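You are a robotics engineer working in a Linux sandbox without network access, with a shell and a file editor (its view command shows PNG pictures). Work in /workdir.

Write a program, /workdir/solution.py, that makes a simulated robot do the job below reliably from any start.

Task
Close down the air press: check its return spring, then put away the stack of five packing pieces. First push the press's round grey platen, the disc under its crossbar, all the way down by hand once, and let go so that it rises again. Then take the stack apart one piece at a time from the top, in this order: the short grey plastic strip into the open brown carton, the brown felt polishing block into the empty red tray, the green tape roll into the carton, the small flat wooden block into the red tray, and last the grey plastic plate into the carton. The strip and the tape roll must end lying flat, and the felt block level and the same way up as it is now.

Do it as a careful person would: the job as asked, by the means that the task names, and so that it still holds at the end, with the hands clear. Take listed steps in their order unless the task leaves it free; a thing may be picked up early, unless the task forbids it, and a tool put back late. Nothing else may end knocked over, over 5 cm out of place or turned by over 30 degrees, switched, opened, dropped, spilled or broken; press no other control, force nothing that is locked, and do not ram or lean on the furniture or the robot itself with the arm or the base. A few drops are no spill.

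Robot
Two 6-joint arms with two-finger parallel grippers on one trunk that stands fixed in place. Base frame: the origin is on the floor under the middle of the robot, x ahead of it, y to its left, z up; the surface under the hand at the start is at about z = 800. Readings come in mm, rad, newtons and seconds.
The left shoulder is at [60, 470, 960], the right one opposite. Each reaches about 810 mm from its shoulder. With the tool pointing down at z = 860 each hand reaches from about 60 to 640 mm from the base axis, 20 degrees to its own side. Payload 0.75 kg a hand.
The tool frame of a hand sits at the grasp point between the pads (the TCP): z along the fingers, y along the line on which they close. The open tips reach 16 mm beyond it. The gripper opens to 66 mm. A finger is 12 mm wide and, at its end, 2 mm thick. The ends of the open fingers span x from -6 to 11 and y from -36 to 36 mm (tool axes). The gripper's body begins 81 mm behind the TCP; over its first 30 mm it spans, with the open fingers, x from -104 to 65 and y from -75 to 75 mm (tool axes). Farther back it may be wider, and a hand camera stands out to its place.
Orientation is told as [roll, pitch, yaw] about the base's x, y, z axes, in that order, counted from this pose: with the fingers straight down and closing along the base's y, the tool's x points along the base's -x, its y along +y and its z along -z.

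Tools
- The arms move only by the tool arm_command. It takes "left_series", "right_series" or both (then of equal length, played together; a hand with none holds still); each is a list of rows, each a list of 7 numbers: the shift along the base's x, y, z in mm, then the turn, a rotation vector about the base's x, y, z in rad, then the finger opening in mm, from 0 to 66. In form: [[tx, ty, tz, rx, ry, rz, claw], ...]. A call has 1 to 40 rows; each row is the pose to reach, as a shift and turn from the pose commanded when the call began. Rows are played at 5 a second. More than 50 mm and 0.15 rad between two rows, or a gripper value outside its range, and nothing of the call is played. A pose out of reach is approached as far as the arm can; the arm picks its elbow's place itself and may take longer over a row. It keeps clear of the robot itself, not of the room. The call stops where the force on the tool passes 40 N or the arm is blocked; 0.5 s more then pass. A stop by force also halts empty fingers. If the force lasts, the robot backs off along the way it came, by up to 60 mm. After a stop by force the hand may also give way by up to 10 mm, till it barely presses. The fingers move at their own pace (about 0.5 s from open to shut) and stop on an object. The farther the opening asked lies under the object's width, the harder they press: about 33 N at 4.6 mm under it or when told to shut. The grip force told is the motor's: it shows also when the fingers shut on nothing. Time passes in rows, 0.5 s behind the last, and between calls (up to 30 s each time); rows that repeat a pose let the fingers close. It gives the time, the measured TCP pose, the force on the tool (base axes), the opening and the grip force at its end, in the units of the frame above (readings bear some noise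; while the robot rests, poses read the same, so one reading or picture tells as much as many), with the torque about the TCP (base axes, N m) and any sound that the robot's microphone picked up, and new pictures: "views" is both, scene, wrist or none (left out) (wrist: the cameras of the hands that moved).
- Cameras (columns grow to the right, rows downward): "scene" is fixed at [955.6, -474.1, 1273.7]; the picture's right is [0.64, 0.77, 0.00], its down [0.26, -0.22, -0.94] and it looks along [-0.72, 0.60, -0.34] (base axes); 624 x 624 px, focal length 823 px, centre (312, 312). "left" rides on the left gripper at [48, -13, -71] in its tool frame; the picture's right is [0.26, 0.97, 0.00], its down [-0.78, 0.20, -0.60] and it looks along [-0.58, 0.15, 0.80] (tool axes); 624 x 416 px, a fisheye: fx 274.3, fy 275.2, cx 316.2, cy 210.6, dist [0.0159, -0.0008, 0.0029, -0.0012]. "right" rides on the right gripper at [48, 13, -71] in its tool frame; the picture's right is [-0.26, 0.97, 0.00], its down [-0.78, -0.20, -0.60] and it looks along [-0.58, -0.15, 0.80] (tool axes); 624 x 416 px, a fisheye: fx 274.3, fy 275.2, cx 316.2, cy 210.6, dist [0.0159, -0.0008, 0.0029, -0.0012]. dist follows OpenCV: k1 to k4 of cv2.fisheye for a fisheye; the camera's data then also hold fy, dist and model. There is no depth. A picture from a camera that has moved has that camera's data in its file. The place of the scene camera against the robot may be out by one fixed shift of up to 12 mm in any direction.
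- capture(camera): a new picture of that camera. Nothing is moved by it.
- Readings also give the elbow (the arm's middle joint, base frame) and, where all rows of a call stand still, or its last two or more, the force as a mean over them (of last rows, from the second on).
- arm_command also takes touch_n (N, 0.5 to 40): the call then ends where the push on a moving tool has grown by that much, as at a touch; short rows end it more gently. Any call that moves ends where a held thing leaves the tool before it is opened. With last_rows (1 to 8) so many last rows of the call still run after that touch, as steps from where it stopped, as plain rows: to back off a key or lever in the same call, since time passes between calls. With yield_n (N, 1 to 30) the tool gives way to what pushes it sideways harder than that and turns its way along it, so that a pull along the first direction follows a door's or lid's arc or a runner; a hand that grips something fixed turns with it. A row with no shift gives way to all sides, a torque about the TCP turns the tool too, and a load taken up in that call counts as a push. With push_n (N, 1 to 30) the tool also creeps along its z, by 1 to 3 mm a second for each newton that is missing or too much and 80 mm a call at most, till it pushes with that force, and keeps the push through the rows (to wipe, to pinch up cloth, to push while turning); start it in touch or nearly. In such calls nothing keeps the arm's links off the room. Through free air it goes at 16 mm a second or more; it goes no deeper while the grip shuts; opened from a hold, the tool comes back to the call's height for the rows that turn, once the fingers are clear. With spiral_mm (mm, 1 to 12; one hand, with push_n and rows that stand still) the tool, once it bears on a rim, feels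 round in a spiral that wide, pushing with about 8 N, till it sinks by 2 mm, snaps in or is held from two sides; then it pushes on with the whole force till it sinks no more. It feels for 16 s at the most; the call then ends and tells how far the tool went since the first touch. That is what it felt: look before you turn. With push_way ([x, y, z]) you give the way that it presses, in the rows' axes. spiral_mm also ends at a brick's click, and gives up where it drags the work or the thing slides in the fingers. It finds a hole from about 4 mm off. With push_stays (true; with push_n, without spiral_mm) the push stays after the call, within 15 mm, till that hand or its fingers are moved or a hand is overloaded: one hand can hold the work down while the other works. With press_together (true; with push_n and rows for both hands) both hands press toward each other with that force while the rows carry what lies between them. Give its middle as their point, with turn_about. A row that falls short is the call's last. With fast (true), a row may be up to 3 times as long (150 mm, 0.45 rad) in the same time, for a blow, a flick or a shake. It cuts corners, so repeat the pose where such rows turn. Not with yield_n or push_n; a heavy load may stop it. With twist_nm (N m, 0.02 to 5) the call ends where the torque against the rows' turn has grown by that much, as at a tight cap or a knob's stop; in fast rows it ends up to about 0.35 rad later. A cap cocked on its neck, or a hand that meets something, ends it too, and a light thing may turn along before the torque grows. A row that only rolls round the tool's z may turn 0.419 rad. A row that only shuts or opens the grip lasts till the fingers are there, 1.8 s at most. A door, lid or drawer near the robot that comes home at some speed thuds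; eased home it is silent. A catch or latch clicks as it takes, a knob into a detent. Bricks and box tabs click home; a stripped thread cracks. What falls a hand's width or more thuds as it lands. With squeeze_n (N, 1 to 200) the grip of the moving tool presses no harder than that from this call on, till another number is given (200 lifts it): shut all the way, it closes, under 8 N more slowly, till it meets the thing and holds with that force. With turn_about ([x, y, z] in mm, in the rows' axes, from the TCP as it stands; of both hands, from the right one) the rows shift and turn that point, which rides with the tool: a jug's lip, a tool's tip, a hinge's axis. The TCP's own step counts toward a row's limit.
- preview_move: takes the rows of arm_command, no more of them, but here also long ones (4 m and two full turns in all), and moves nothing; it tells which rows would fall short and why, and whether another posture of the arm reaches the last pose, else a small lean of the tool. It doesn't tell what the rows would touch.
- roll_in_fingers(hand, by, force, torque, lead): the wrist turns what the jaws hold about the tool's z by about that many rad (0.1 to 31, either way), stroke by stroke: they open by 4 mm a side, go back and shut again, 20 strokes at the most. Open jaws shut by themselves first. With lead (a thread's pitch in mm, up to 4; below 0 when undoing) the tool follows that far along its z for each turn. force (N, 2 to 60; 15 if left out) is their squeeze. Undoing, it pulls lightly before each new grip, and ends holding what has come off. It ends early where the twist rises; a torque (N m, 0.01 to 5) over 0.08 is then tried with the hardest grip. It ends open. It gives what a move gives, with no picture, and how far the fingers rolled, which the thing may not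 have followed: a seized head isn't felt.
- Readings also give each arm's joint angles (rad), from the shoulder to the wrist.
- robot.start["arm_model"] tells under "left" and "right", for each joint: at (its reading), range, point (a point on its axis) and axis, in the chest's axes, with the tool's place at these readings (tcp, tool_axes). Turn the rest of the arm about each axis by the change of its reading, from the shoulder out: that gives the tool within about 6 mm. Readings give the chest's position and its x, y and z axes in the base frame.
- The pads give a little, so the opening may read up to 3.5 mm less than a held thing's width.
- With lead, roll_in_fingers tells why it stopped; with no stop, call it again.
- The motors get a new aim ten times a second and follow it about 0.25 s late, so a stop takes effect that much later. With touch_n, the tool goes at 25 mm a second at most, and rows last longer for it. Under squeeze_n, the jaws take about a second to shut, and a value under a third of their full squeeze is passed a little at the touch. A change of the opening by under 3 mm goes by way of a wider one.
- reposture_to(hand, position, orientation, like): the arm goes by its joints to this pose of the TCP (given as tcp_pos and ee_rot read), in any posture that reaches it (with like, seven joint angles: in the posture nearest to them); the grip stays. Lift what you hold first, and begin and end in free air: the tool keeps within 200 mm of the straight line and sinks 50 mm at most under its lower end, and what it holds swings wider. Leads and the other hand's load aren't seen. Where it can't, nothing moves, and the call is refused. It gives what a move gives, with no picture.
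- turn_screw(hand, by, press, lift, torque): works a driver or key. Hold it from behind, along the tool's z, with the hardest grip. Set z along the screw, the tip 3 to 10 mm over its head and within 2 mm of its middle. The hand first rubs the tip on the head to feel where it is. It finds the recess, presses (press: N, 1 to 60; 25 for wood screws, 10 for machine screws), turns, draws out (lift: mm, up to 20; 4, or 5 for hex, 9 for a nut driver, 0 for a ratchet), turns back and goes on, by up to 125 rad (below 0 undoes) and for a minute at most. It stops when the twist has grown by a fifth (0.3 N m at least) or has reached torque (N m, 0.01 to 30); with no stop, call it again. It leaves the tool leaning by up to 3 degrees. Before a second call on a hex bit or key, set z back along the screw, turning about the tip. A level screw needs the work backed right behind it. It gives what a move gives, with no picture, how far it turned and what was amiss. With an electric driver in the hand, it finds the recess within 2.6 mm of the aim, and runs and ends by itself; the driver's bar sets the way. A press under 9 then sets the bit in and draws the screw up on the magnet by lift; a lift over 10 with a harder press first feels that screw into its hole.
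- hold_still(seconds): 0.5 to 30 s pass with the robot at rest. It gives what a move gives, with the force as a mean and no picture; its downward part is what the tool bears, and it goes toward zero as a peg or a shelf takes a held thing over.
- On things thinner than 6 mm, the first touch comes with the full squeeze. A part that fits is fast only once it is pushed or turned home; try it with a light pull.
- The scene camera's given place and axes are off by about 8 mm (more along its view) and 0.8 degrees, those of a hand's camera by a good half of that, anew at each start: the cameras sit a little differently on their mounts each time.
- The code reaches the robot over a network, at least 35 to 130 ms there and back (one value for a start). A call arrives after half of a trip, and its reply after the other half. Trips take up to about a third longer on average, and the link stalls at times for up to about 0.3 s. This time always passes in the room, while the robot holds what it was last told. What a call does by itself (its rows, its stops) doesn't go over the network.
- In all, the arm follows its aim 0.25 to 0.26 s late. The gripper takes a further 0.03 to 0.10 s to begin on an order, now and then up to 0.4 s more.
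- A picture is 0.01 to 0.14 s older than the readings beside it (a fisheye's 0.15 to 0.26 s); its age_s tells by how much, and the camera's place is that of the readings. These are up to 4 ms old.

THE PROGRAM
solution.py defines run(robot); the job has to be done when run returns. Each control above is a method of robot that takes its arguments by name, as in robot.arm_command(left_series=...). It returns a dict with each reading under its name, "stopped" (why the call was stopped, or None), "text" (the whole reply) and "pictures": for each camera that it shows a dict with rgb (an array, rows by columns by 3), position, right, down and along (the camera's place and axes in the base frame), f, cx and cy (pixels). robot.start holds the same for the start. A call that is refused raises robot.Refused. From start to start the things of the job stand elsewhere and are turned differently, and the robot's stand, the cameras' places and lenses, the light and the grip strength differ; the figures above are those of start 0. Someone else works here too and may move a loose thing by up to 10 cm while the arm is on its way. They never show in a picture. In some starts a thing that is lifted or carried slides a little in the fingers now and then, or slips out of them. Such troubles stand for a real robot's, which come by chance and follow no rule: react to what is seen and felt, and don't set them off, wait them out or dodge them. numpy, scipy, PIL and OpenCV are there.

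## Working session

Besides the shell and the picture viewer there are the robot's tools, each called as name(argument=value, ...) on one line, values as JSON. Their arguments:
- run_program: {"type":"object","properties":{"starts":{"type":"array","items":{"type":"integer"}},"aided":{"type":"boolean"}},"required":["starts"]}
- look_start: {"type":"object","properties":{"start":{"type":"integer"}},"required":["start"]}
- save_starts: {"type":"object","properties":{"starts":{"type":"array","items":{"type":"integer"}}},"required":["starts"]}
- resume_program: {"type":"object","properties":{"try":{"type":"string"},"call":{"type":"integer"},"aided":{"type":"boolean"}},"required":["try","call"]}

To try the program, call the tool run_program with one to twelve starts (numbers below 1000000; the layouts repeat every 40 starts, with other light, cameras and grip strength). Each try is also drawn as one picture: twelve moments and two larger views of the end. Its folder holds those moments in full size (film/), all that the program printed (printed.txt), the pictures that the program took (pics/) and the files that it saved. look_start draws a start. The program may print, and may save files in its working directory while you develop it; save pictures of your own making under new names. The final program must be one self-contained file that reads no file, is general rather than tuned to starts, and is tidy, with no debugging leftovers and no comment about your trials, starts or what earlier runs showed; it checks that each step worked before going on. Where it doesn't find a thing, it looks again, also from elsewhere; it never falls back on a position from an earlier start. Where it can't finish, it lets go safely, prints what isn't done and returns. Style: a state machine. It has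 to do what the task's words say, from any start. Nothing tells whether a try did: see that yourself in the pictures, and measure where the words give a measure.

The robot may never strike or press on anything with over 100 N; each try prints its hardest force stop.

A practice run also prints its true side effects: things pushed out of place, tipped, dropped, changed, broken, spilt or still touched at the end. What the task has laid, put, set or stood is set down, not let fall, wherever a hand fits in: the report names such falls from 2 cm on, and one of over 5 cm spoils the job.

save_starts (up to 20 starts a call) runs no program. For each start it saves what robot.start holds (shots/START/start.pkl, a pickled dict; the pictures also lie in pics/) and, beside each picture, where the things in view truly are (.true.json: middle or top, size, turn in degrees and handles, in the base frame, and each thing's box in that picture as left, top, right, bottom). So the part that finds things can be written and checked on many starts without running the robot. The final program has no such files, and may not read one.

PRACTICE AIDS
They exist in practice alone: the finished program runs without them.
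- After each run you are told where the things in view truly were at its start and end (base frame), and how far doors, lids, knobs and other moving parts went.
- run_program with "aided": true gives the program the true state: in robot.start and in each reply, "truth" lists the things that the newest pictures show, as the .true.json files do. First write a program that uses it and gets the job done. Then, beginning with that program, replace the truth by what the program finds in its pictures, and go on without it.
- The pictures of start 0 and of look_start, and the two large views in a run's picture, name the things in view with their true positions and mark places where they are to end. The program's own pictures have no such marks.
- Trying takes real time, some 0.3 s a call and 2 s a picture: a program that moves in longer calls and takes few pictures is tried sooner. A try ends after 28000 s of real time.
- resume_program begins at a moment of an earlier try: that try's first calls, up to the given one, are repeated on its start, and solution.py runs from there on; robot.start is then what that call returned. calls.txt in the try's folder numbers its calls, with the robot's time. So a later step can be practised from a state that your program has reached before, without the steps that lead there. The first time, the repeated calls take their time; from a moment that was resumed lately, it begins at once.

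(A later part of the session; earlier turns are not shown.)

run_program(starts=[30,31,32,33,34,35,36,37,38,39])

```text
start 30: the program ran to its end; ended at 491 s after 175 calls; force stops 0; side effects: none; picture: runs/073_start30/film.png
truly, at the start (base frame, mm): press platen middle [651.0, -143.0, 946.0], slid to -0.0 (shut 0.0, open 70.0); short grey plastic strip middle [360.0, -130.0, 882.0], turned -90.0 degrees; coaster carton middle [363.0, 79.0, 822.0], turned 161.0 degrees; felt polishing block middle [360.0, -130.0, 858.0], turned -90.0 degrees; red parts tray middle [317.0, -291.0, 816.0], turned -179.0 degrees; insulating tape middle [360.0, -130.0, 832.0], turned -90.0 degrees; wooden packing piece middle [360.0, -130.0, 819.0], turned -90.0 degrees; grey plastic plate middle [360.0, -130.0, 807.0], turned -90.0 degrees; cork pad middle [565.0, 415.0, 811.0], turned -90.0 degrees; cork pad middle [566.0, 413.0, 808.0], turned -93.0 degrees; cork pad middle [565.0, 416.0, 805.0], turned -88.0 degrees; grooved pine coaster middle [555.0, 555.0, 806.0], turned -82.0 degrees; green cork tray middle [565.0, 415.0, 809.0], turned -90.0 degrees; clamp pad middle [527.0, -234.0, 830.0], slid to -0.0 (shut 0.0, open 30.0); pine blank middle [569.0, 262.0, 834.0], turned -89.0 degrees; pine blank middle [570.0, 264.0, 822.0], turned -90.0 degrees
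truly, at the end (base frame, mm): press platen middle [651.0, -143.0, 946.0], slid to -0.0 (shut 0.0, open 70.0); short grey plastic strip middle [344.0, 85.0, 812.0], turned -89.0 degrees; coaster carton middle [367.0, 79.0, 822.0], turned 161.0 degrees; felt polishing block middle [293.0, -305.0, 820.0], turned 132.0 degrees; red parts tray middle [317.0, -291.0, 816.0], turned -179.0 degrees; insulating tape middle [390.0, 89.0, 813.0], turned -28.0 degrees; wooden packing piece middle [343.0, -275.0, 808.0], turned -48.0 degrees; grey plastic plate middle [370.0, 82.0, 830.0], turned -109.0 degrees; clear acrylic offcut middle [444.0, -504.0, 755.0], turned -108.0 degrees; long grey plastic bar middle [520.0, -581.0, 809.0], turned -90.0 degrees; cork scrap middle [627.0, -489.0, 879.0], turned -90.0 degrees
truly, parts that move: press platen slides from 0 (shut) to 70 (open) mm: -0 at the start, -0 to 70 on the way, -0 at the end; clamp pad slides from 0 (shut) to 30 (open) mm: -0 at the start, -0 to -0 on the way, -0 at the end; fittings drawer slides from 0 (shut) to 340 (open) mm: 0 at the start, 0 to 0 on the way, 0 at the end; transfer pusher slides from 0 (shut) to 122 (open) mm: -0 at the start, -0 to -0 on the way, -0 at the end; packing drawer slides from 0 (shut) to 340 (open) mm: 0 at the start, 0 to 0 on the way, 0 at the end
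Setback in 'lift': stopped in row 1 (left hand): the held thing left the tool; the commanded pose is now the measured one
The job is done.

start 31: the program ran to its end; ended at 444 s after 158 calls; force stops 0; side effects: none; picture: runs/073_start31/film.png
truly, at the start (base frame, mm): press platen middle [651.0, -43.0, 946.0], slid to -0.0 (shut 0.0, open 70.0); short grey plastic strip middle [360.0, -30.0, 882.0], turned -90.0 degrees; coaster carton middle [389.0, 192.0, 822.0], turned 41.0 degrees; felt polishing block middle [360.0, -30.0, 858.0], turned -90.0 degrees; red parts tray middle [316.0, -206.0, 816.0], turned -172.0 degrees; insulating tape middle [360.0, -30.0, 832.0], turned -90.0 degrees; wooden packing piece middle [360.0, -30.0, 819.0], turned -90.0 degrees; grey plastic plate middle [360.0, -30.0, 807.0], turned -90.0 degrees; clamp pad middle [527.0, -134.0, 830.0], slid to -0.0 (shut 0.0, open 30.0); pine blank middle [572.0, 247.0, 834.0], turned -88.0 degrees; pine blank middle [571.0, 247.0, 822.0], turned -88.0 degrees; pine blank middle [572.0, 247.0, 810.0], turned -90.0 degrees; blue parts box middle [570.0, 305.0, 822.0], turned -90.0 degrees; pine blank middle [569.0, 362.0, 834.0], turned -89.0 degrees; pine blank middle [571.0, 364.0, 822.0], turned -91.0 degrees; pine blank middle [570.0, 362.0, 810.0], turned -88.0 degrees
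truly, at the end (base frame, mm): press platen middle [651.0, -43.0, 946.0], slid to -0.0 (shut 0.0, open 70.0); short grey plastic strip middle [380.0, 212.0, 812.0], turned -166.0 degrees; coaster carton middle [389.0, 192.0, 822.0], turned 41.0 degrees; felt polishing block middle [342.0, -190.0, 820.0], turned 138.0 degrees; red parts tray middle [318.0, -209.0, 816.0], turned -172.0 degrees; insulating tape middle [390.0, 165.0, 813.0], turned -119.0 degrees; wooden packing piece middle [292.0, -225.0, 808.0], turned -42.0 degrees; grey plastic plate middle [391.0, 184.0, 830.0], turned 41.0 degrees; mill door middle [474.0, -773.0, 1110.0], turned to 0.0 degrees (shut 0.0, open 110.0); clear acrylic offcut middle [444.0, -404.0, 755.0], turned -108.0 degrees; long grey plastic bar middle [520.0, -481.0, 809.0], turned -90.0 degrees; cork scrap middle [607.0, -388.0, 879.0], turned -90.0 degrees; pine blank middle [569.0, 362.0, 834.0], turned -89.0 degrees; pine blank middle [571.0, 364.0, 822.0], turned -91.0 degrees; cork scrap middle [627.0, -389.0, 879.0], turned -90.0 degrees
truly, parts that move: press platen slides from 0 (shut) to 70 (open) mm: -0 at the start, -0 to 70 on the way, -0 at the end; clamp pad slides from 0 (shut) to 30 (open) mm: -0 at the start, -0 to -0 on the way, -0 at the end; fittings drawer slides from 0 (shut) to 340 (open) mm: 0 at the start, 0 to 0 on the way, 0 at the end; transfer pusher slides from 0 (shut) to 122 (open) mm: -0 at the start, -0 to -0 on the way, -0 at the end; mill door turns from 0 (shut) to 110 (open) degrees: 0 at the start, 0 to 0 on the way, 0 at the end
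The job is done.

start 32: the program ran to its end; ended at 406 s after 146 calls; force stops 0; side effects: none; picture: runs/073_start32/film.png
truly, at the start (base frame, mm): press platen middle [651.0, -193.0, 946.0], slid to -0.0 (shut 0.0, open 70.0); short grey plastic strip middle [360.0, -180.0, 882.0], turned -90.0 degrees; coaster carton middle [398.0, 31.0, 822.0], turned 21.0 degrees; felt polishing block middle [360.0, -180.0, 858.0], turned -90.0 degrees; red parts tray middle [288.0, -332.0, 816.0], turned -176.0 degrees; insulating tape middle [360.0, -180.0, 832.0], turned -90.0 degrees; wooden packing piece middle [360.0, -180.0, 819.0], turned -90.0 degrees; grey plastic plate middle [360.0, -180.0, 807.0], turned -90.0 degrees; pine blank middle [572.0, 97.0, 834.0], turned -88.0 degrees; pine blank middle [571.0, 97.0, 822.0], turned -88.0 degrees; pine blank middle [572.0, 97.0, 810.0], turned -90.0 degrees; clamp pad middle [527.0, -284.0, 830.0], slid to -0.0 (shut 0.0, open 30.0); blue parts box middle [570.0, 155.0, 822.0], turned -90.0 degrees; pine blank middle [569.0, 212.0, 834.0], turned -89.0 degrees; pine blank middle [570.0, 214.0, 822.0], turned -90.0 degrees; pine blank middle [570.0, 212.0, 810.0], turned -88.0 degrees
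truly, at the end (base frame, mm): press platen middle [651.0, -193.0, 946.0], slid to -0.0 (shut 0.0, open 70.0); short grey plastic strip middle [400.0, 9.0, 812.0], turned -5.0 degrees; coaster carton middle [398.0, 31.0, 822.0], turned 21.0 degrees; felt polishing block middle [263.0, -349.0, 820.0], turned -45.0 degrees; red parts tray middle [288.0, -332.0, 816.0], turned -176.0 degrees; insulating tape middle [409.0, 56.0, 813.0], turned -60.0 degrees; wooden packing piece middle [314.0, -317.0, 808.0], turned 134.0 degrees; grey plastic plate middle [404.0, 41.0, 830.0], turned 21.0 degrees; clear acrylic offcut middle [444.0, -554.0, 755.0], turned -108.0 degrees; clamp pad middle [527.0, -284.0, 830.0], slid to -0.0 (shut 0.0, open 30.0); cork pad middle [565.0, 365.0, 811.0], turned -90.0 degrees; green cork tray middle [565.0, 365.0, 809.0], turned -90.0 degrees; long grey plastic bar middle [520.0, -631.0, 809.0], turned -90.0 degrees
truly, parts that move: press platen slides from 0 (shut) to 70 (open) mm: -0 at the start, -0 to 70 on the way, -0 at the end; clamp pad slides from 0 (shut) to 30 (open) mm: -0 at the start, -0 to -0 on the way, -0 at the end; tools drawer slides from 0 (shut) to 340 (open) mm: 0 at the start, 0 to 0 on the way, 0 at the end; fittings drawer slides from 0 (shut) to 340 (open) mm: 0 at the start, 0 to 0 on the way, 0 at the end; transfer pusher slides from 0 (shut) to 122 (open) mm: -0 at the start, -0 to -0 on the way, -0 at the end
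The job is done.

start 33: the program ran to its end; ended at 420 s after 158 calls; force stops 1, the hardest at 40 N; side effects: none; picture: runs/073_start33/film.png
truly, at the start (base frame, mm): press platen middle [701.0, -143.0, 946.0], slid to -0.0 (shut 0.0, open 70.0); short grey plastic strip middle [410.0, -130.0, 882.0], turned -90.0 degrees; coaster carton middle [458.0, 32.0, 822.0], turned 34.0 degrees; felt polishing block middle [410.0, -130.0, 858.0], turned -90.0 degrees; red parts tray middle [373.0, -285.0, 816.0], turned 117.0 degrees; insulating tape middle [410.0, -130.0, 832.0], turned -90.0 degrees; wooden packing piece middle [410.0, -130.0, 819.0], turned -90.0 degrees; grey plastic plate middle [410.0, -130.0, 807.0], turned -90.0 degrees; clamp pad middle [577.0, -234.0, 830.0], slid to -0.0 (shut 0.0, open 30.0); pine blank middle [622.0, 147.0, 834.0], turned -88.0 degrees; pine blank middle [621.0, 147.0, 822.0], turned -88.0 degrees
truly, at the end (base frame, mm): press platen middle [701.0, -143.0, 946.0], slid to -0.0 (shut 0.0, open 70.0); short grey plastic strip middle [444.0, 49.0, 812.0], turned -126.0 degrees; coaster carton middle [458.0, 32.0, 822.0], turned 34.0 degrees; felt polishing block middle [350.0, -268.0, 820.0], turned -111.0 degrees; red parts tray middle [373.0, -285.0, 816.0], turned 117.0 degrees; insulating tape middle [485.0, 26.0, 813.0], turned -70.0 degrees; wooden packing piece middle [401.0, -303.0, 808.0], turned -113.0 degrees; grey plastic plate middle [465.0, 28.0, 830.0], turned -146.0 degrees; clear acrylic offcut middle [494.0, -504.0, 755.0], turned -108.0 degrees
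truly, parts that move: press platen slides from 0 (shut) to 70 (open) mm: -0 at the start, -0 to 70 on the way, -0 at the end; clamp pad slides from 0 (shut) to 30 (open) mm: -0 at the start, -0 to -0 on the way, -0 at the end; fittings drawer slides from 0 (shut) to 340 (open) mm: 0 at the start, 0 to 0 on the way, 0 at the end; transfer pusher slides from 0 (shut) to 122 (open) mm: -0 at the start, -0 to -0 on the way, -0 at the end; packing drawer slides from 0 (shut) to 340 (open) mm: 0 at the start, 0 to 0 on the way, 0 at the end
The job is done.

start 34: the program ran to its end; ended at 458 s after 153 calls; force stops 0; side effects: none; picture: runs/073_start34/film.png
truly, at the start (base frame, mm): press platen middle [651.0, -93.0, 946.0], slid to -0.0 (shut 0.0, open 70.0); short grey plastic strip middle [360.0, -80.0, 882.0], turned -90.0 degrees; coaster carton middle [405.0, 60.0, 822.0], turned -131.0 degrees; felt polishing block middle [360.0, -80.0, 858.0], turned -90.0 degrees; red parts tray middle [266.0, -215.0, 816.0], turned 89.0 degrees; insulating tape middle [360.0, -80.0, 832.0], turned -90.0 degrees; wooden packing piece middle [360.0, -80.0, 819.0], turned -90.0 degrees; grey plastic plate middle [360.0, -80.0, 807.0], turned -90.0 degrees; clamp pad middle [527.0, -184.0, 830.0], slid to -0.0 (shut 0.0, open 30.0); black suction head middle [653.0, -345.0, 885.0], turned -90.0 degrees; cork scrap middle [627.0, -439.0, 879.0], turned -90.0 degrees; transfer pusher middle [681.0, -319.0, 873.0], slid to -0.0 (shut 0.0, open 122.0); grooved pine coaster middle [669.0, -214.0, 864.0], turned -90.0 degrees; clear acrylic offcut middle [444.0, -454.0, 755.0], turned -108.0 degrees; long grey plastic bar middle [520.0, -531.0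, 809.0], turned -90.0 degrees; pine blank middle [572.0, 197.0, 834.0], turned -88.0 degrees
truly, at the end (base frame, mm): press platen middle [651.0, -93.0, 946.0], slid to -0.0 (shut 0.0, open 70.0); short grey plastic strip middle [384.0, 72.0, 812.0], turned -105.0 degrees; coaster carton middle [400.0, 61.0, 822.0], turned -131.0 degrees; felt polishing block middle [251.0, -192.0, 820.0], turned -150.0 degrees; red parts tray middle [263.0, -217.0, 816.0], turned 89.0 degrees; insulating tape middle [432.0, 61.0, 813.0], turned -19.0 degrees; wooden packing piece middle [273.0, -244.0, 808.0], turned 31.0 degrees; grey plastic plate middle [409.0, 64.0, 830.0], turned -38.0 degrees; clear acrylic offcut middle [444.0, -454.0, 755.0], turned -108.0 degrees; long grey plastic bar middle [520.0, -531.0, 809.0], turned -90.0 degrees; cork scrap middle [607.0, -437.0, 879.0], turned -90.0 degrees; mill door middle [474.0, -823.0, 1110.0], turned to 0.0 degrees (shut 0.0, open 110.0); cork scrap middle [627.0, -439.0, 879.0], turned -90.0 degrees; pine blank middle [569.0, 312.0, 834.0], turned -89.0 degrees
truly, parts that move: press platen slides from 0 (shut) to 70 (open) mm: -0 at the start, -0 to 70 on the way, -0 at the end; clamp pad slides from 0 (shut) to 30 (open) mm: -0 at the start, -0 to -0 on the way, -0 at the end; transfer pusher slides from 0 (shut) to 122 (open) mm: -0 at the start, -0 to -0 on the way, -0 at the end; fittings drawer slides from 0 (shut) to 340 (open) mm: 0 at the start, 0 to 0 on the way, 0 at the end; mill door turns from 0 (shut) to 110 (open) degrees: 0 at the start, 0 to 0 on the way, 0 at the end; black vacuum lever turns from -25 (shut) to 25 (open) degrees: -25 at the start, -25 to -25 on the way, -25 at the end
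The job is done.

start 35: the program ran to its end; ended at 426 s after 151 calls; force stops 0; side effects: none; picture: runs/073_start35/film.png
truly, at the start (base frame, mm): press platen middle [651.0, -93.0, 946.0], slid to -0.0 (shut 0.0, open 70.0); short grey plastic strip middle [360.0, -80.0, 882.0], turned -90.0 degrees; coaster carton middle [360.0, 92.0, 822.0], turned -8.0 degrees; felt polishing block middle [360.0, -80.0, 858.0], turned -90.0 degrees; red parts tray middle [294.0, -251.0, 816.0], turned -19.0 degrees; insulating tape middle [360.0, -80.0, 832.0], turned -90.0 degrees; wooden packing piece middle [360.0, -80.0, 819.0], turned -90.0 degrees; grey plastic plate middle [360.0, -80.0, 807.0], turned -90.0 degrees; clamp pad middle [527.0, -184.0, 830.0], slid to -0.0 (shut 0.0, open 30.0); pine blank middle [572.0, 197.0, 834.0], turned -88.0 degrees; pine blank middle [571.0, 197.0, 822.0], turned -88.0 degrees; pine blank middle [572.0, 197.0, 810.0], turned -90.0 degrees; fittings drawer middle [356.0, -7.0, 675.0], slid to 0.0 (shut 0.0, open 340.0)
truly, at the end (base frame, mm): press platen middle [651.0, -93.0, 946.0], slid to -0.0 (shut 0.0, open 70.0); short grey plastic strip middle [340.0, 93.0, 812.0], turned -79.0 degrees; coaster carton middle [360.0, 92.0, 822.0], turned -8.0 degrees; felt polishing block middle [323.0, -247.0, 820.0], turned -68.0 degrees; red parts tray middle [294.0, -251.0, 816.0], turned -19.0 degrees; insulating tape middle [384.0, 111.0, 813.0], turned 6.0 degrees; wooden packing piece middle [264.0, -253.0, 808.0], turned -68.0 degrees; grey plastic plate middle [366.0, 104.0, 830.0], turned -6.0 degrees; clear acrylic offcut middle [444.0, -454.0, 755.0], turned -108.0 degrees; long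 grey plastic bar middle [520.0, -531.0, 809.0], turned -90.0 degrees; cork scrap middle [607.0, -438.0, 879.0], turned -90.0 degrees; mill door middle [474.0, -823.0, 1110.0], turned to 0.0 degrees (shut 0.0, open 110.0); pine blank middle [569.0, 312.0, 834.0], turned -89.0 degrees; cork scrap middle [627.0, -439.0, 879.0], turned -90.0 degrees
truly, parts that move: press platen slides from 0 (shut) to 70 (open) mm: -0 at the start, -0 to 70 on the way, -0 at the end; clamp pad slides from 0 (shut) to 30 (open) mm: -0 at the start, -0 to -0 on the way, -0 at the end; fittings drawer slides from 0 (shut) to 340 (open) mm: 0 at the start, 0 to 0 on the way, 0 at the end; transfer pusher slides from 0 (shut) to 122 (open) mm: -0 at the start, -0 to -0 on the way, -0 at the end; mill door turns from 0 (shut) to 110 (open) degrees: 0 at the start, 0 to 0 on the way, 0 at the end
The job is done.

start 36: the program ran to its end; ended at 396 s after 150 calls; force stops 3, the hardest at 40 N; side effects: none; picture: runs/073_start36/film.png
truly, at the start (base frame, mm): press platen middle [701.0, -143.0, 946.0], slid to -0.0 (shut 0.0, open 70.0); short grey plastic strip middle [410.0, -130.0, 882.0], turned -90.0 degrees; coaster carton middle [419.0, 35.0, 822.0], turned -49.0 degrees; felt polishing block middle [410.0, -130.0, 858.0], turned -90.0 degrees; red parts tray middle [328.0, -299.0, 816.0], turned -22.0 degrees; insulating tape middle [410.0, -130.0, 832.0], turned -90.0 degrees; wooden packing piece middle [410.0, -130.0, 819.0], turned -90.0 degrees; grey plastic plate middle [410.0, -130.0, 807.0], turned -90.0 degrees; pine blank middle [622.0, 147.0, 834.0], turned -88.0 degrees; clamp pad middle [577.0, -234.0, 830.0], slid to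 -0.0 (shut 0.0, open 30.0); pine blank middle [621.0, 147.0, 822.0], turned -88.0 degrees
truly, at the end (base frame, mm): press platen middle [701.0, -143.0, 946.0], slid to -0.0 (shut 0.0, open 70.0); short grey plastic strip middle [427.0, 16.0, 812.0], turned -166.0 degrees; coaster carton middle [420.0, 36.0, 822.0], turned -49.0 degrees; felt polishing block middle [299.0, -306.0, 820.0], turned 108.0 degrees; red parts tray middle [329.0, -302.0, 816.0], turned -23.0 degrees; insulating tape middle [418.0, 68.0, 813.0], turned -178.0 degrees; wooden packing piece middle [357.0, -299.0, 808.0], turned -73.0 degrees; grey plastic plate middle [417.0, 44.0, 830.0], turned -137.0 degrees; clear acrylic offcut middle [494.0, -504.0, 755.0], turned -108.0 degrees
truly, parts that move: press platen slides from 0 (shut) to 70 (open) mm: -0 at the start, -0 to 70 on the way, -0 at the end; clamp pad slides from 0 (shut) to 30 (open) mm: -0 at the start, -0 to -0 on the way, -0 at the end; fittings drawer slides from 0 (shut) to 340 (open) mm: 0 at the start, 0 to 0 on the way, 0 at the end; transfer pusher slides from 0 (shut) to 122 (open) mm: -0 at the start, -0 to -0 on the way, -0 at the end
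The job is done.

start 37: the program ran to its end; ended at 449 s after 168 calls; force stops 0; side effects: none; picture: runs/073_start37/film.png
truly, at the start (base frame, mm): press platen middle [651.0, -93.0, 946.0], slid to -0.0 (shut 0.0, open 70.0); short grey plastic strip middle [360.0, -80.0, 882.0], turned -90.0 degrees; coaster carton middle [397.0, 90.0, 822.0], turned 67.0 degrees; felt polishing block middle [360.0, -80.0, 858.0], turned -90.0 degrees; red parts tray middle [330.0, -237.0, 816.0], turned 109.0 degrees; insulating tape middle [360.0, -80.0, 832.0], turned -90.0 degrees; wooden packing piece middle [360.0, -80.0, 819.0], turned -90.0 degrees; grey plastic plate middle [360.0, -80.0, 807.0], turned -90.0 degrees; clamp pad middle [527.0, -184.0, 830.0], slid to -0.0 (shut 0.0, open 30.0); pine blank middle [572.0, 197.0, 834.0], turned -88.0 degrees; pine blank middle [571.0, 197.0, 822.0], turned -88.0 degrees; pine blank middle [572.0, 197.0, 810.0], turned -90.0 degrees; fittings drawer middle [356.0, -7.0, 675.0], slid to 0.0 (shut 0.0, open 340.0)
truly, at the end (base frame, mm): press platen middle [651.0, -93.0, 946.0], slid to -0.0 (shut 0.0, open 70.0); short grey plastic strip middle [414.0, 76.0, 812.0], turned -130.0 degrees; coaster carton middle [397.0, 90.0, 822.0], turned 67.0 degrees; felt polishing block middle [352.0, -257.0, 820.0], turned -120.0 degrees; red parts tray middle [330.0, -237.0, 816.0], turned 109.0 degrees; insulating tape middle [389.0, 114.0, 813.0], turned -34.0 degrees; wooden packing piece middle [308.0, -215.0, 808.0], turned 60.0 degrees; grey plastic plate middle [401.0, 99.0, 830.0], turned -14.0 degrees; clear acrylic offcut middle [444.0, -454.0, 755.0], turned -108.0 degrees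; long grey plastic bar middle [520.0, -531.0, 809.0], turned -90.0 degrees; cork pad middle [565.0, 465.0, 811.0], turned -90.0 degrees; green cork tray middle [565.0, 465.0, 809.0], turned -90.0 degrees; pine blank middle [569.0, 312.0, 834.0], turned -89.0 degrees; mill door middle [474.0, -823.0, 1110.0], turned to 0.0 degrees (shut 0.0, open 110.0); pine blank middle [570.0, 314.0, 822.0], turned -90.0 degrees; cork scrap middle [627.0, -439.0, 879.0], turned -90.0 degrees
truly, parts that move: press platen slides from 0 (shut) to 70 (open) mm: -0 at the start, -0 to 70 on the way, -0 at the end; clamp pad slides from 0 (shut) to 30 (open) mm: -0 at the start, -0 to -0 on the way, -0 at the end; fittings drawer slides from 0 (shut) to 340 (open) mm: 0 at the start, 0 to 0 on the way, 0 at the end; transfer pusher slides from 0 (shut) to 122 (open) mm: -0 at the start, -0 to -0 on the way, -0 at the end; mill door turns from 0 (shut) to 110 (open) degrees: 0 at the start, 0 to 0 on the way, 0 at the end
The job is done.

start 38: the program ran to its end; ended at 408 s after 142 calls; force stops 1, the hardest at 46 N; side effects: none; picture: runs/073_start38/film.png
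truly, at the start (base frame, mm): press platen middle [651.0, -193.0, 946.0], slid to -0.0 (shut 0.0, open 70.0); short grey plastic strip middle [360.0, -180.0, 882.0], turned -90.0 degrees; coaster carton middle [399.0, 14.0, 822.0], turned -20.0 degrees; felt polishing block middle [360.0, -180.0, 858.0], turned -90.0 degrees; red parts tray middle [334.0, -346.0, 816.0], turned 106.0 degrees; insulating tape middle [360.0, -180.0, 832.0], turned -90.0 degrees; wooden packing piece middle [360.0, -180.0, 819.0], turned -90.0 degrees; grey plastic plate middle [360.0, -180.0, 807.0], turned -90.0 degrees; grooved pine coaster middle [555.0, 505.0, 806.0], turned -82.0 degrees; clamp pad middle [527.0, -284.0, 830.0], slid to -0.0 (shut 0.0, open 30.0); cork pad middle [565.0, 365.0, 811.0], turned -90.0 degrees; cork pad middle [566.0, 363.0, 808.0], turned -93.0 degrees; cork pad middle [565.0, 366.0, 805.0], turned -88.0 degrees; green cork tray middle [565.0, 365.0, 809.0], turned -90.0 degrees; grooved pine coaster middle [550.0, 640.0, 806.0], turned -96.0 degrees; pine blank middle [569.0, 212.0, 834.0], turned -89.0 degrees
truly, at the end (base frame, mm): press platen middle [651.0, -193.0, 946.0], slid to -0.0 (shut 0.0, open 70.0); short grey plastic strip middle [379.0, 15.0, 812.0], turned 95.0 degrees; coaster carton middle [399.0, 11.0, 822.0], turned -21.0 degrees; felt polishing block middle [315.0, -324.0, 820.0], turned -124.0 degrees; red parts tray middle [334.0, -346.0, 816.0], turned 106.0 degrees; insulating tape middle [424.0, 26.0, 813.0], turned -140.0 degrees; wooden packing piece middle [358.0, -365.0, 808.0], turned 56.0 degrees; grey plastic plate middle [406.0, 13.0, 830.0], turned 69.0 degrees; clear acrylic offcut middle [444.0,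 -554.0, 755.0], turned -108.0 degrees; clamp pad middle [527.0, -284.0, 830.0], slid to -0.0 (shut 0.0, open 30.0); grooved pine coaster middle [555.0, 505.0, 806.0], turned -82.0 degrees; cork pad middle [565.0, 365.0, 811.0], turned -90.0 degrees; tools drawer middle [356.0, 457.0, 675.0], slid to 0.0 (shut 0.0, open 340.0); long grey plastic bar middle [520.0, -631.0, 809.0], turned -90.0 degrees; cork pad middle [566.0, 363.0, 808.0], turned -93.0 degrees; cork pad middle [565.0, 366.0, 805.0], turned -88.0 degrees
truly, parts that move: press platen slides from 0 (shut) to 70 (open) mm: -0 at the start, -0 to 70 on the way, -0 at the end; clamp pad slides from 0 (shut) to 30 (open) mm: -0 at the start, -0 to -0 on the way, -0 at the end; fittings drawer slides from 0 (shut) to 340 (open) mm: 0 at the start, 0 to 0 on the way, 0 at the end; tools drawer slides from 0 (shut) to 340 (open) mm: 0 at the start, 0 to 0 on the way, 0 at the end; transfer pusher slides from 0 (shut) to 122 (open) mm: -0 at the start, -0 to -0 on the way, -0 at the end
The job is done.

start 39: the program ran to its end; ended at 458 s after 161 calls; force stops 0; side effects: none; picture: runs/073_start39/film.png
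truly, at the start (base frame, mm): press platen middle [701.0, -93.0, 946.0], slid to -0.0 (shut 0.0, open 70.0); short grey plastic strip middle [410.0, -80.0, 882.0], turned -90.0 degrees; coaster carton middle [451.0, 136.0, 822.0], turned -159.0 degrees; felt polishing block middle [410.0, -80.0, 858.0], turned -90.0 degrees; red parts tray middle [383.0, -229.0, 816.0], turned -159.0 degrees; insulating tape middle [410.0, -80.0, 832.0], turned -90.0 degrees; wooden packing piece middle [410.0, -80.0, 819.0], turned -90.0 degrees; grey plastic plate middle [410.0, -80.0, 807.0], turned -90.0 degrees; clamp pad middle [577.0, -184.0, 830.0], slid to -0.0 (shut 0.0, open 30.0)
truly, at the end (base frame, mm): press platen middle [701.0, -93.0, 946.0], slid to -0.0 (shut 0.0, open 70.0); short grey plastic strip middle [445.0, 157.0, 812.0], turned 37.0 degrees; coaster carton middle [451.0, 136.0, 822.0], turned -159.0 degrees; felt polishing block middle [401.0, -205.0, 820.0], turned -31.0 degrees; red parts tray middle [383.0, -229.0, 816.0], turned -159.0 degrees; insulating tape middle [478.0, 125.0, 813.0], turned -85.0 degrees; wooden packing piece middle [363.0, -253.0, 808.0], turned 149.0 degrees; grey plastic plate middle [462.0, 141.0, 830.0], turned -58.0 degrees; clear acrylic offcut middle [494.0, -454.0, 755.0], turned -108.0 degrees; long grey plastic bar middle [570.0, -531.0, 809.0], turned -90.0 degrees
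truly, parts that move: press platen slides from 0 (shut) to 70 (open) mm: -0 at the start, -0 to 70 on the way, -0 at the end; clamp pad slides from 0 (shut) to 30 (open) mm: -0 at the start, -0 to -0 on the way, -0 at the end; fittings drawer slides from 0 (shut) to 340 (open) mm: 0 at the start, 0 to 0 on the way, 0 at the end; transfer pusher slides from 0 (shut) to 122 (open) mm: -0 at the start, -0 to -0 on the way, -0 at the end; packing drawer slides from 0 (shut) to 340 (open) mm: 0 at the start, 0 to 0 on the way, 0 at the end
The job is done.
```

```bash
cd /workdir && cmp solution.py runs/073_start30/solution.py && ls runs/073_start30/film | tail -4; grep -h -i -E "left the tool" runs/073_start30/calls.txt | cut -c1-160; for s in 33 36 38; do echo $s; grep -i -E "stop|limit" runs/073_start$s/calls.txt | cut -c1-110; done; sed -n 1,3p runs/073_start30/calls.txt | cut -c1-140; ls runs/073_start30/pics | grep png | tr '\n' ' '
```

```text
08_285s.png
09_355s.png
10_428s.png
11_491s.png
33
36
38
1 2.7 s arm_command
2 5.9 s arm_command
3 6.9 s arm_command
000_left.png 000_right.png 000_scene.png 004_right.png 006_right.png 009_right.png 012_right.png 014_right.png 019_left.png 022_left.png 025_left.png 028_left.png 030_left.png 037_right.png 040_right.png 053_right.png 058_right.png 060_right.png 065_right.png 067_right.png 076_right.png 081_right.png 084_right.png 086_right.png 092_right.png 094_right.png 100_right.png 104_right.png 108_left.png 110_left.png 120_left.png 126_right.png 129_right.png 131_right.png 133_right.png 136_right.png 141_left.png 144_left.png 150_left.png 153_left.png 159_left.png 163_left.png 168_right.png 170_right.png 174_right.png 177_right.png 183_right.png 187_right.png 190_right.png 192_right.png 196_right.png 198_right.png 203_right.png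 208_right.png 
```

View /workdir/runs/073_start30/film.png

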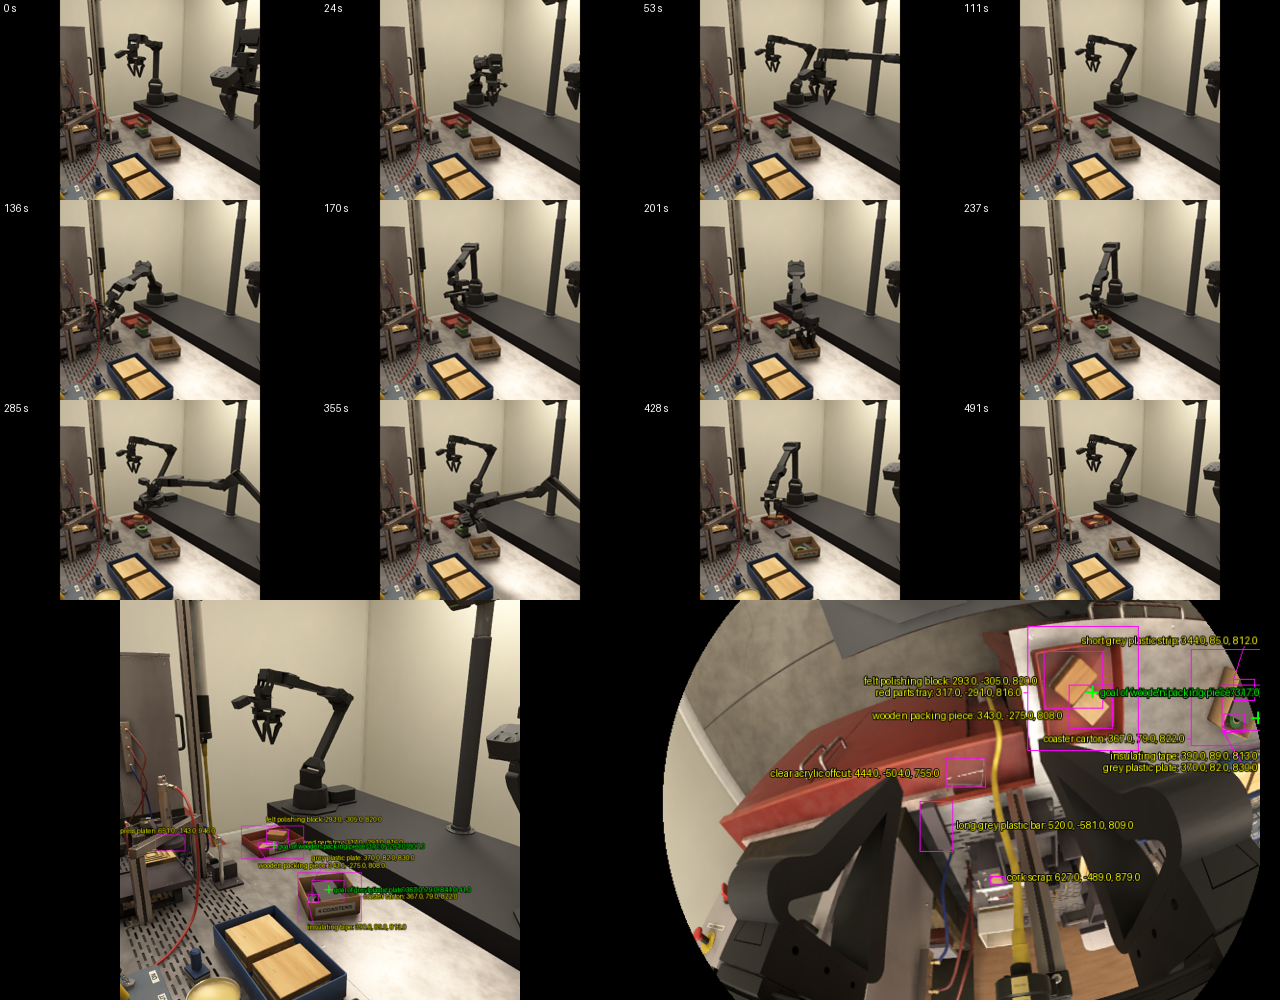

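```bash
cd /workdir && python - <<'E'
import glob,cv2,numpy as np
T=[]
for s in range(30,40):
    P=sorted(glob.glob(f'runs/073_start{s}/pics/*.png'))
    for p in (P[-7],P[-1]):
        im=cv2.resize(cv2.imread(p)[:340,90:550],(340,250),interpolation=cv2.INTER_AREA);cv2.putText(im,str(s),(5,22),0,.7,(0,255,255),2);T.append(im)
cv2.imwrite('tmp/a.png',np.vstack([np.hstack(T[i:i+4]) for i in range(0,20,4)]))
E
cmp solution.py tmp/final_073.py && tail -5 solution.py
```

```text
            self.park(arm)


def run(robot):
    Job(robot).run()
```

View /workdir/tmp/a.png

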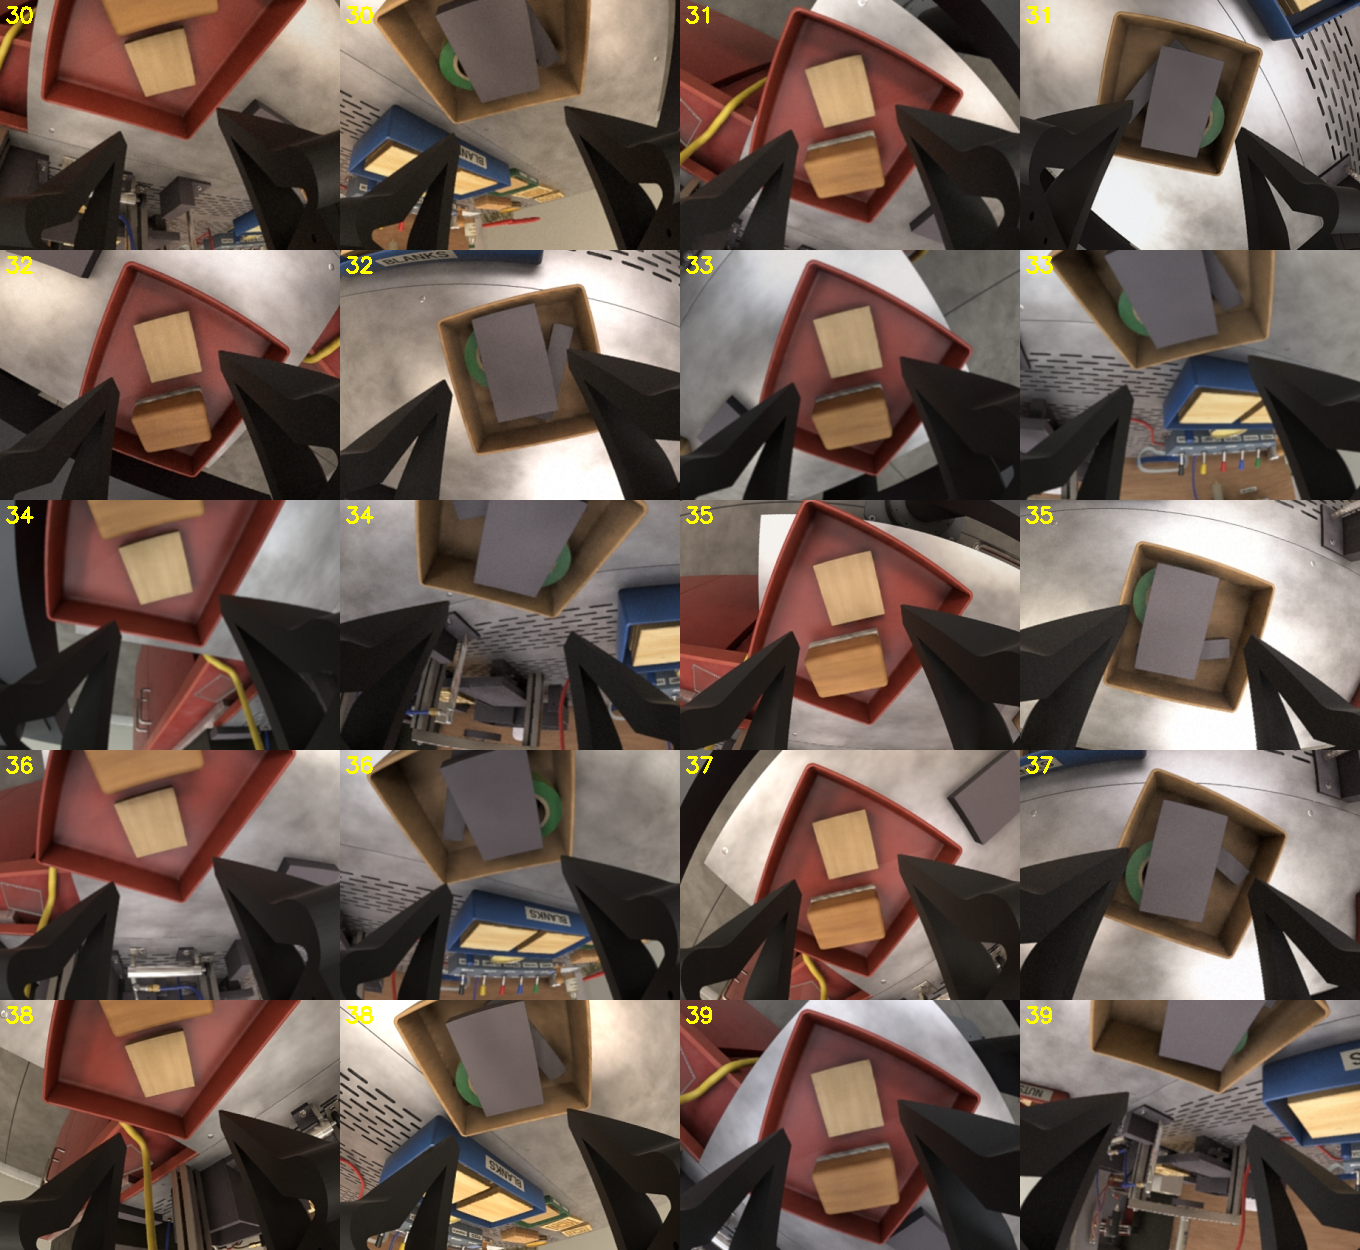

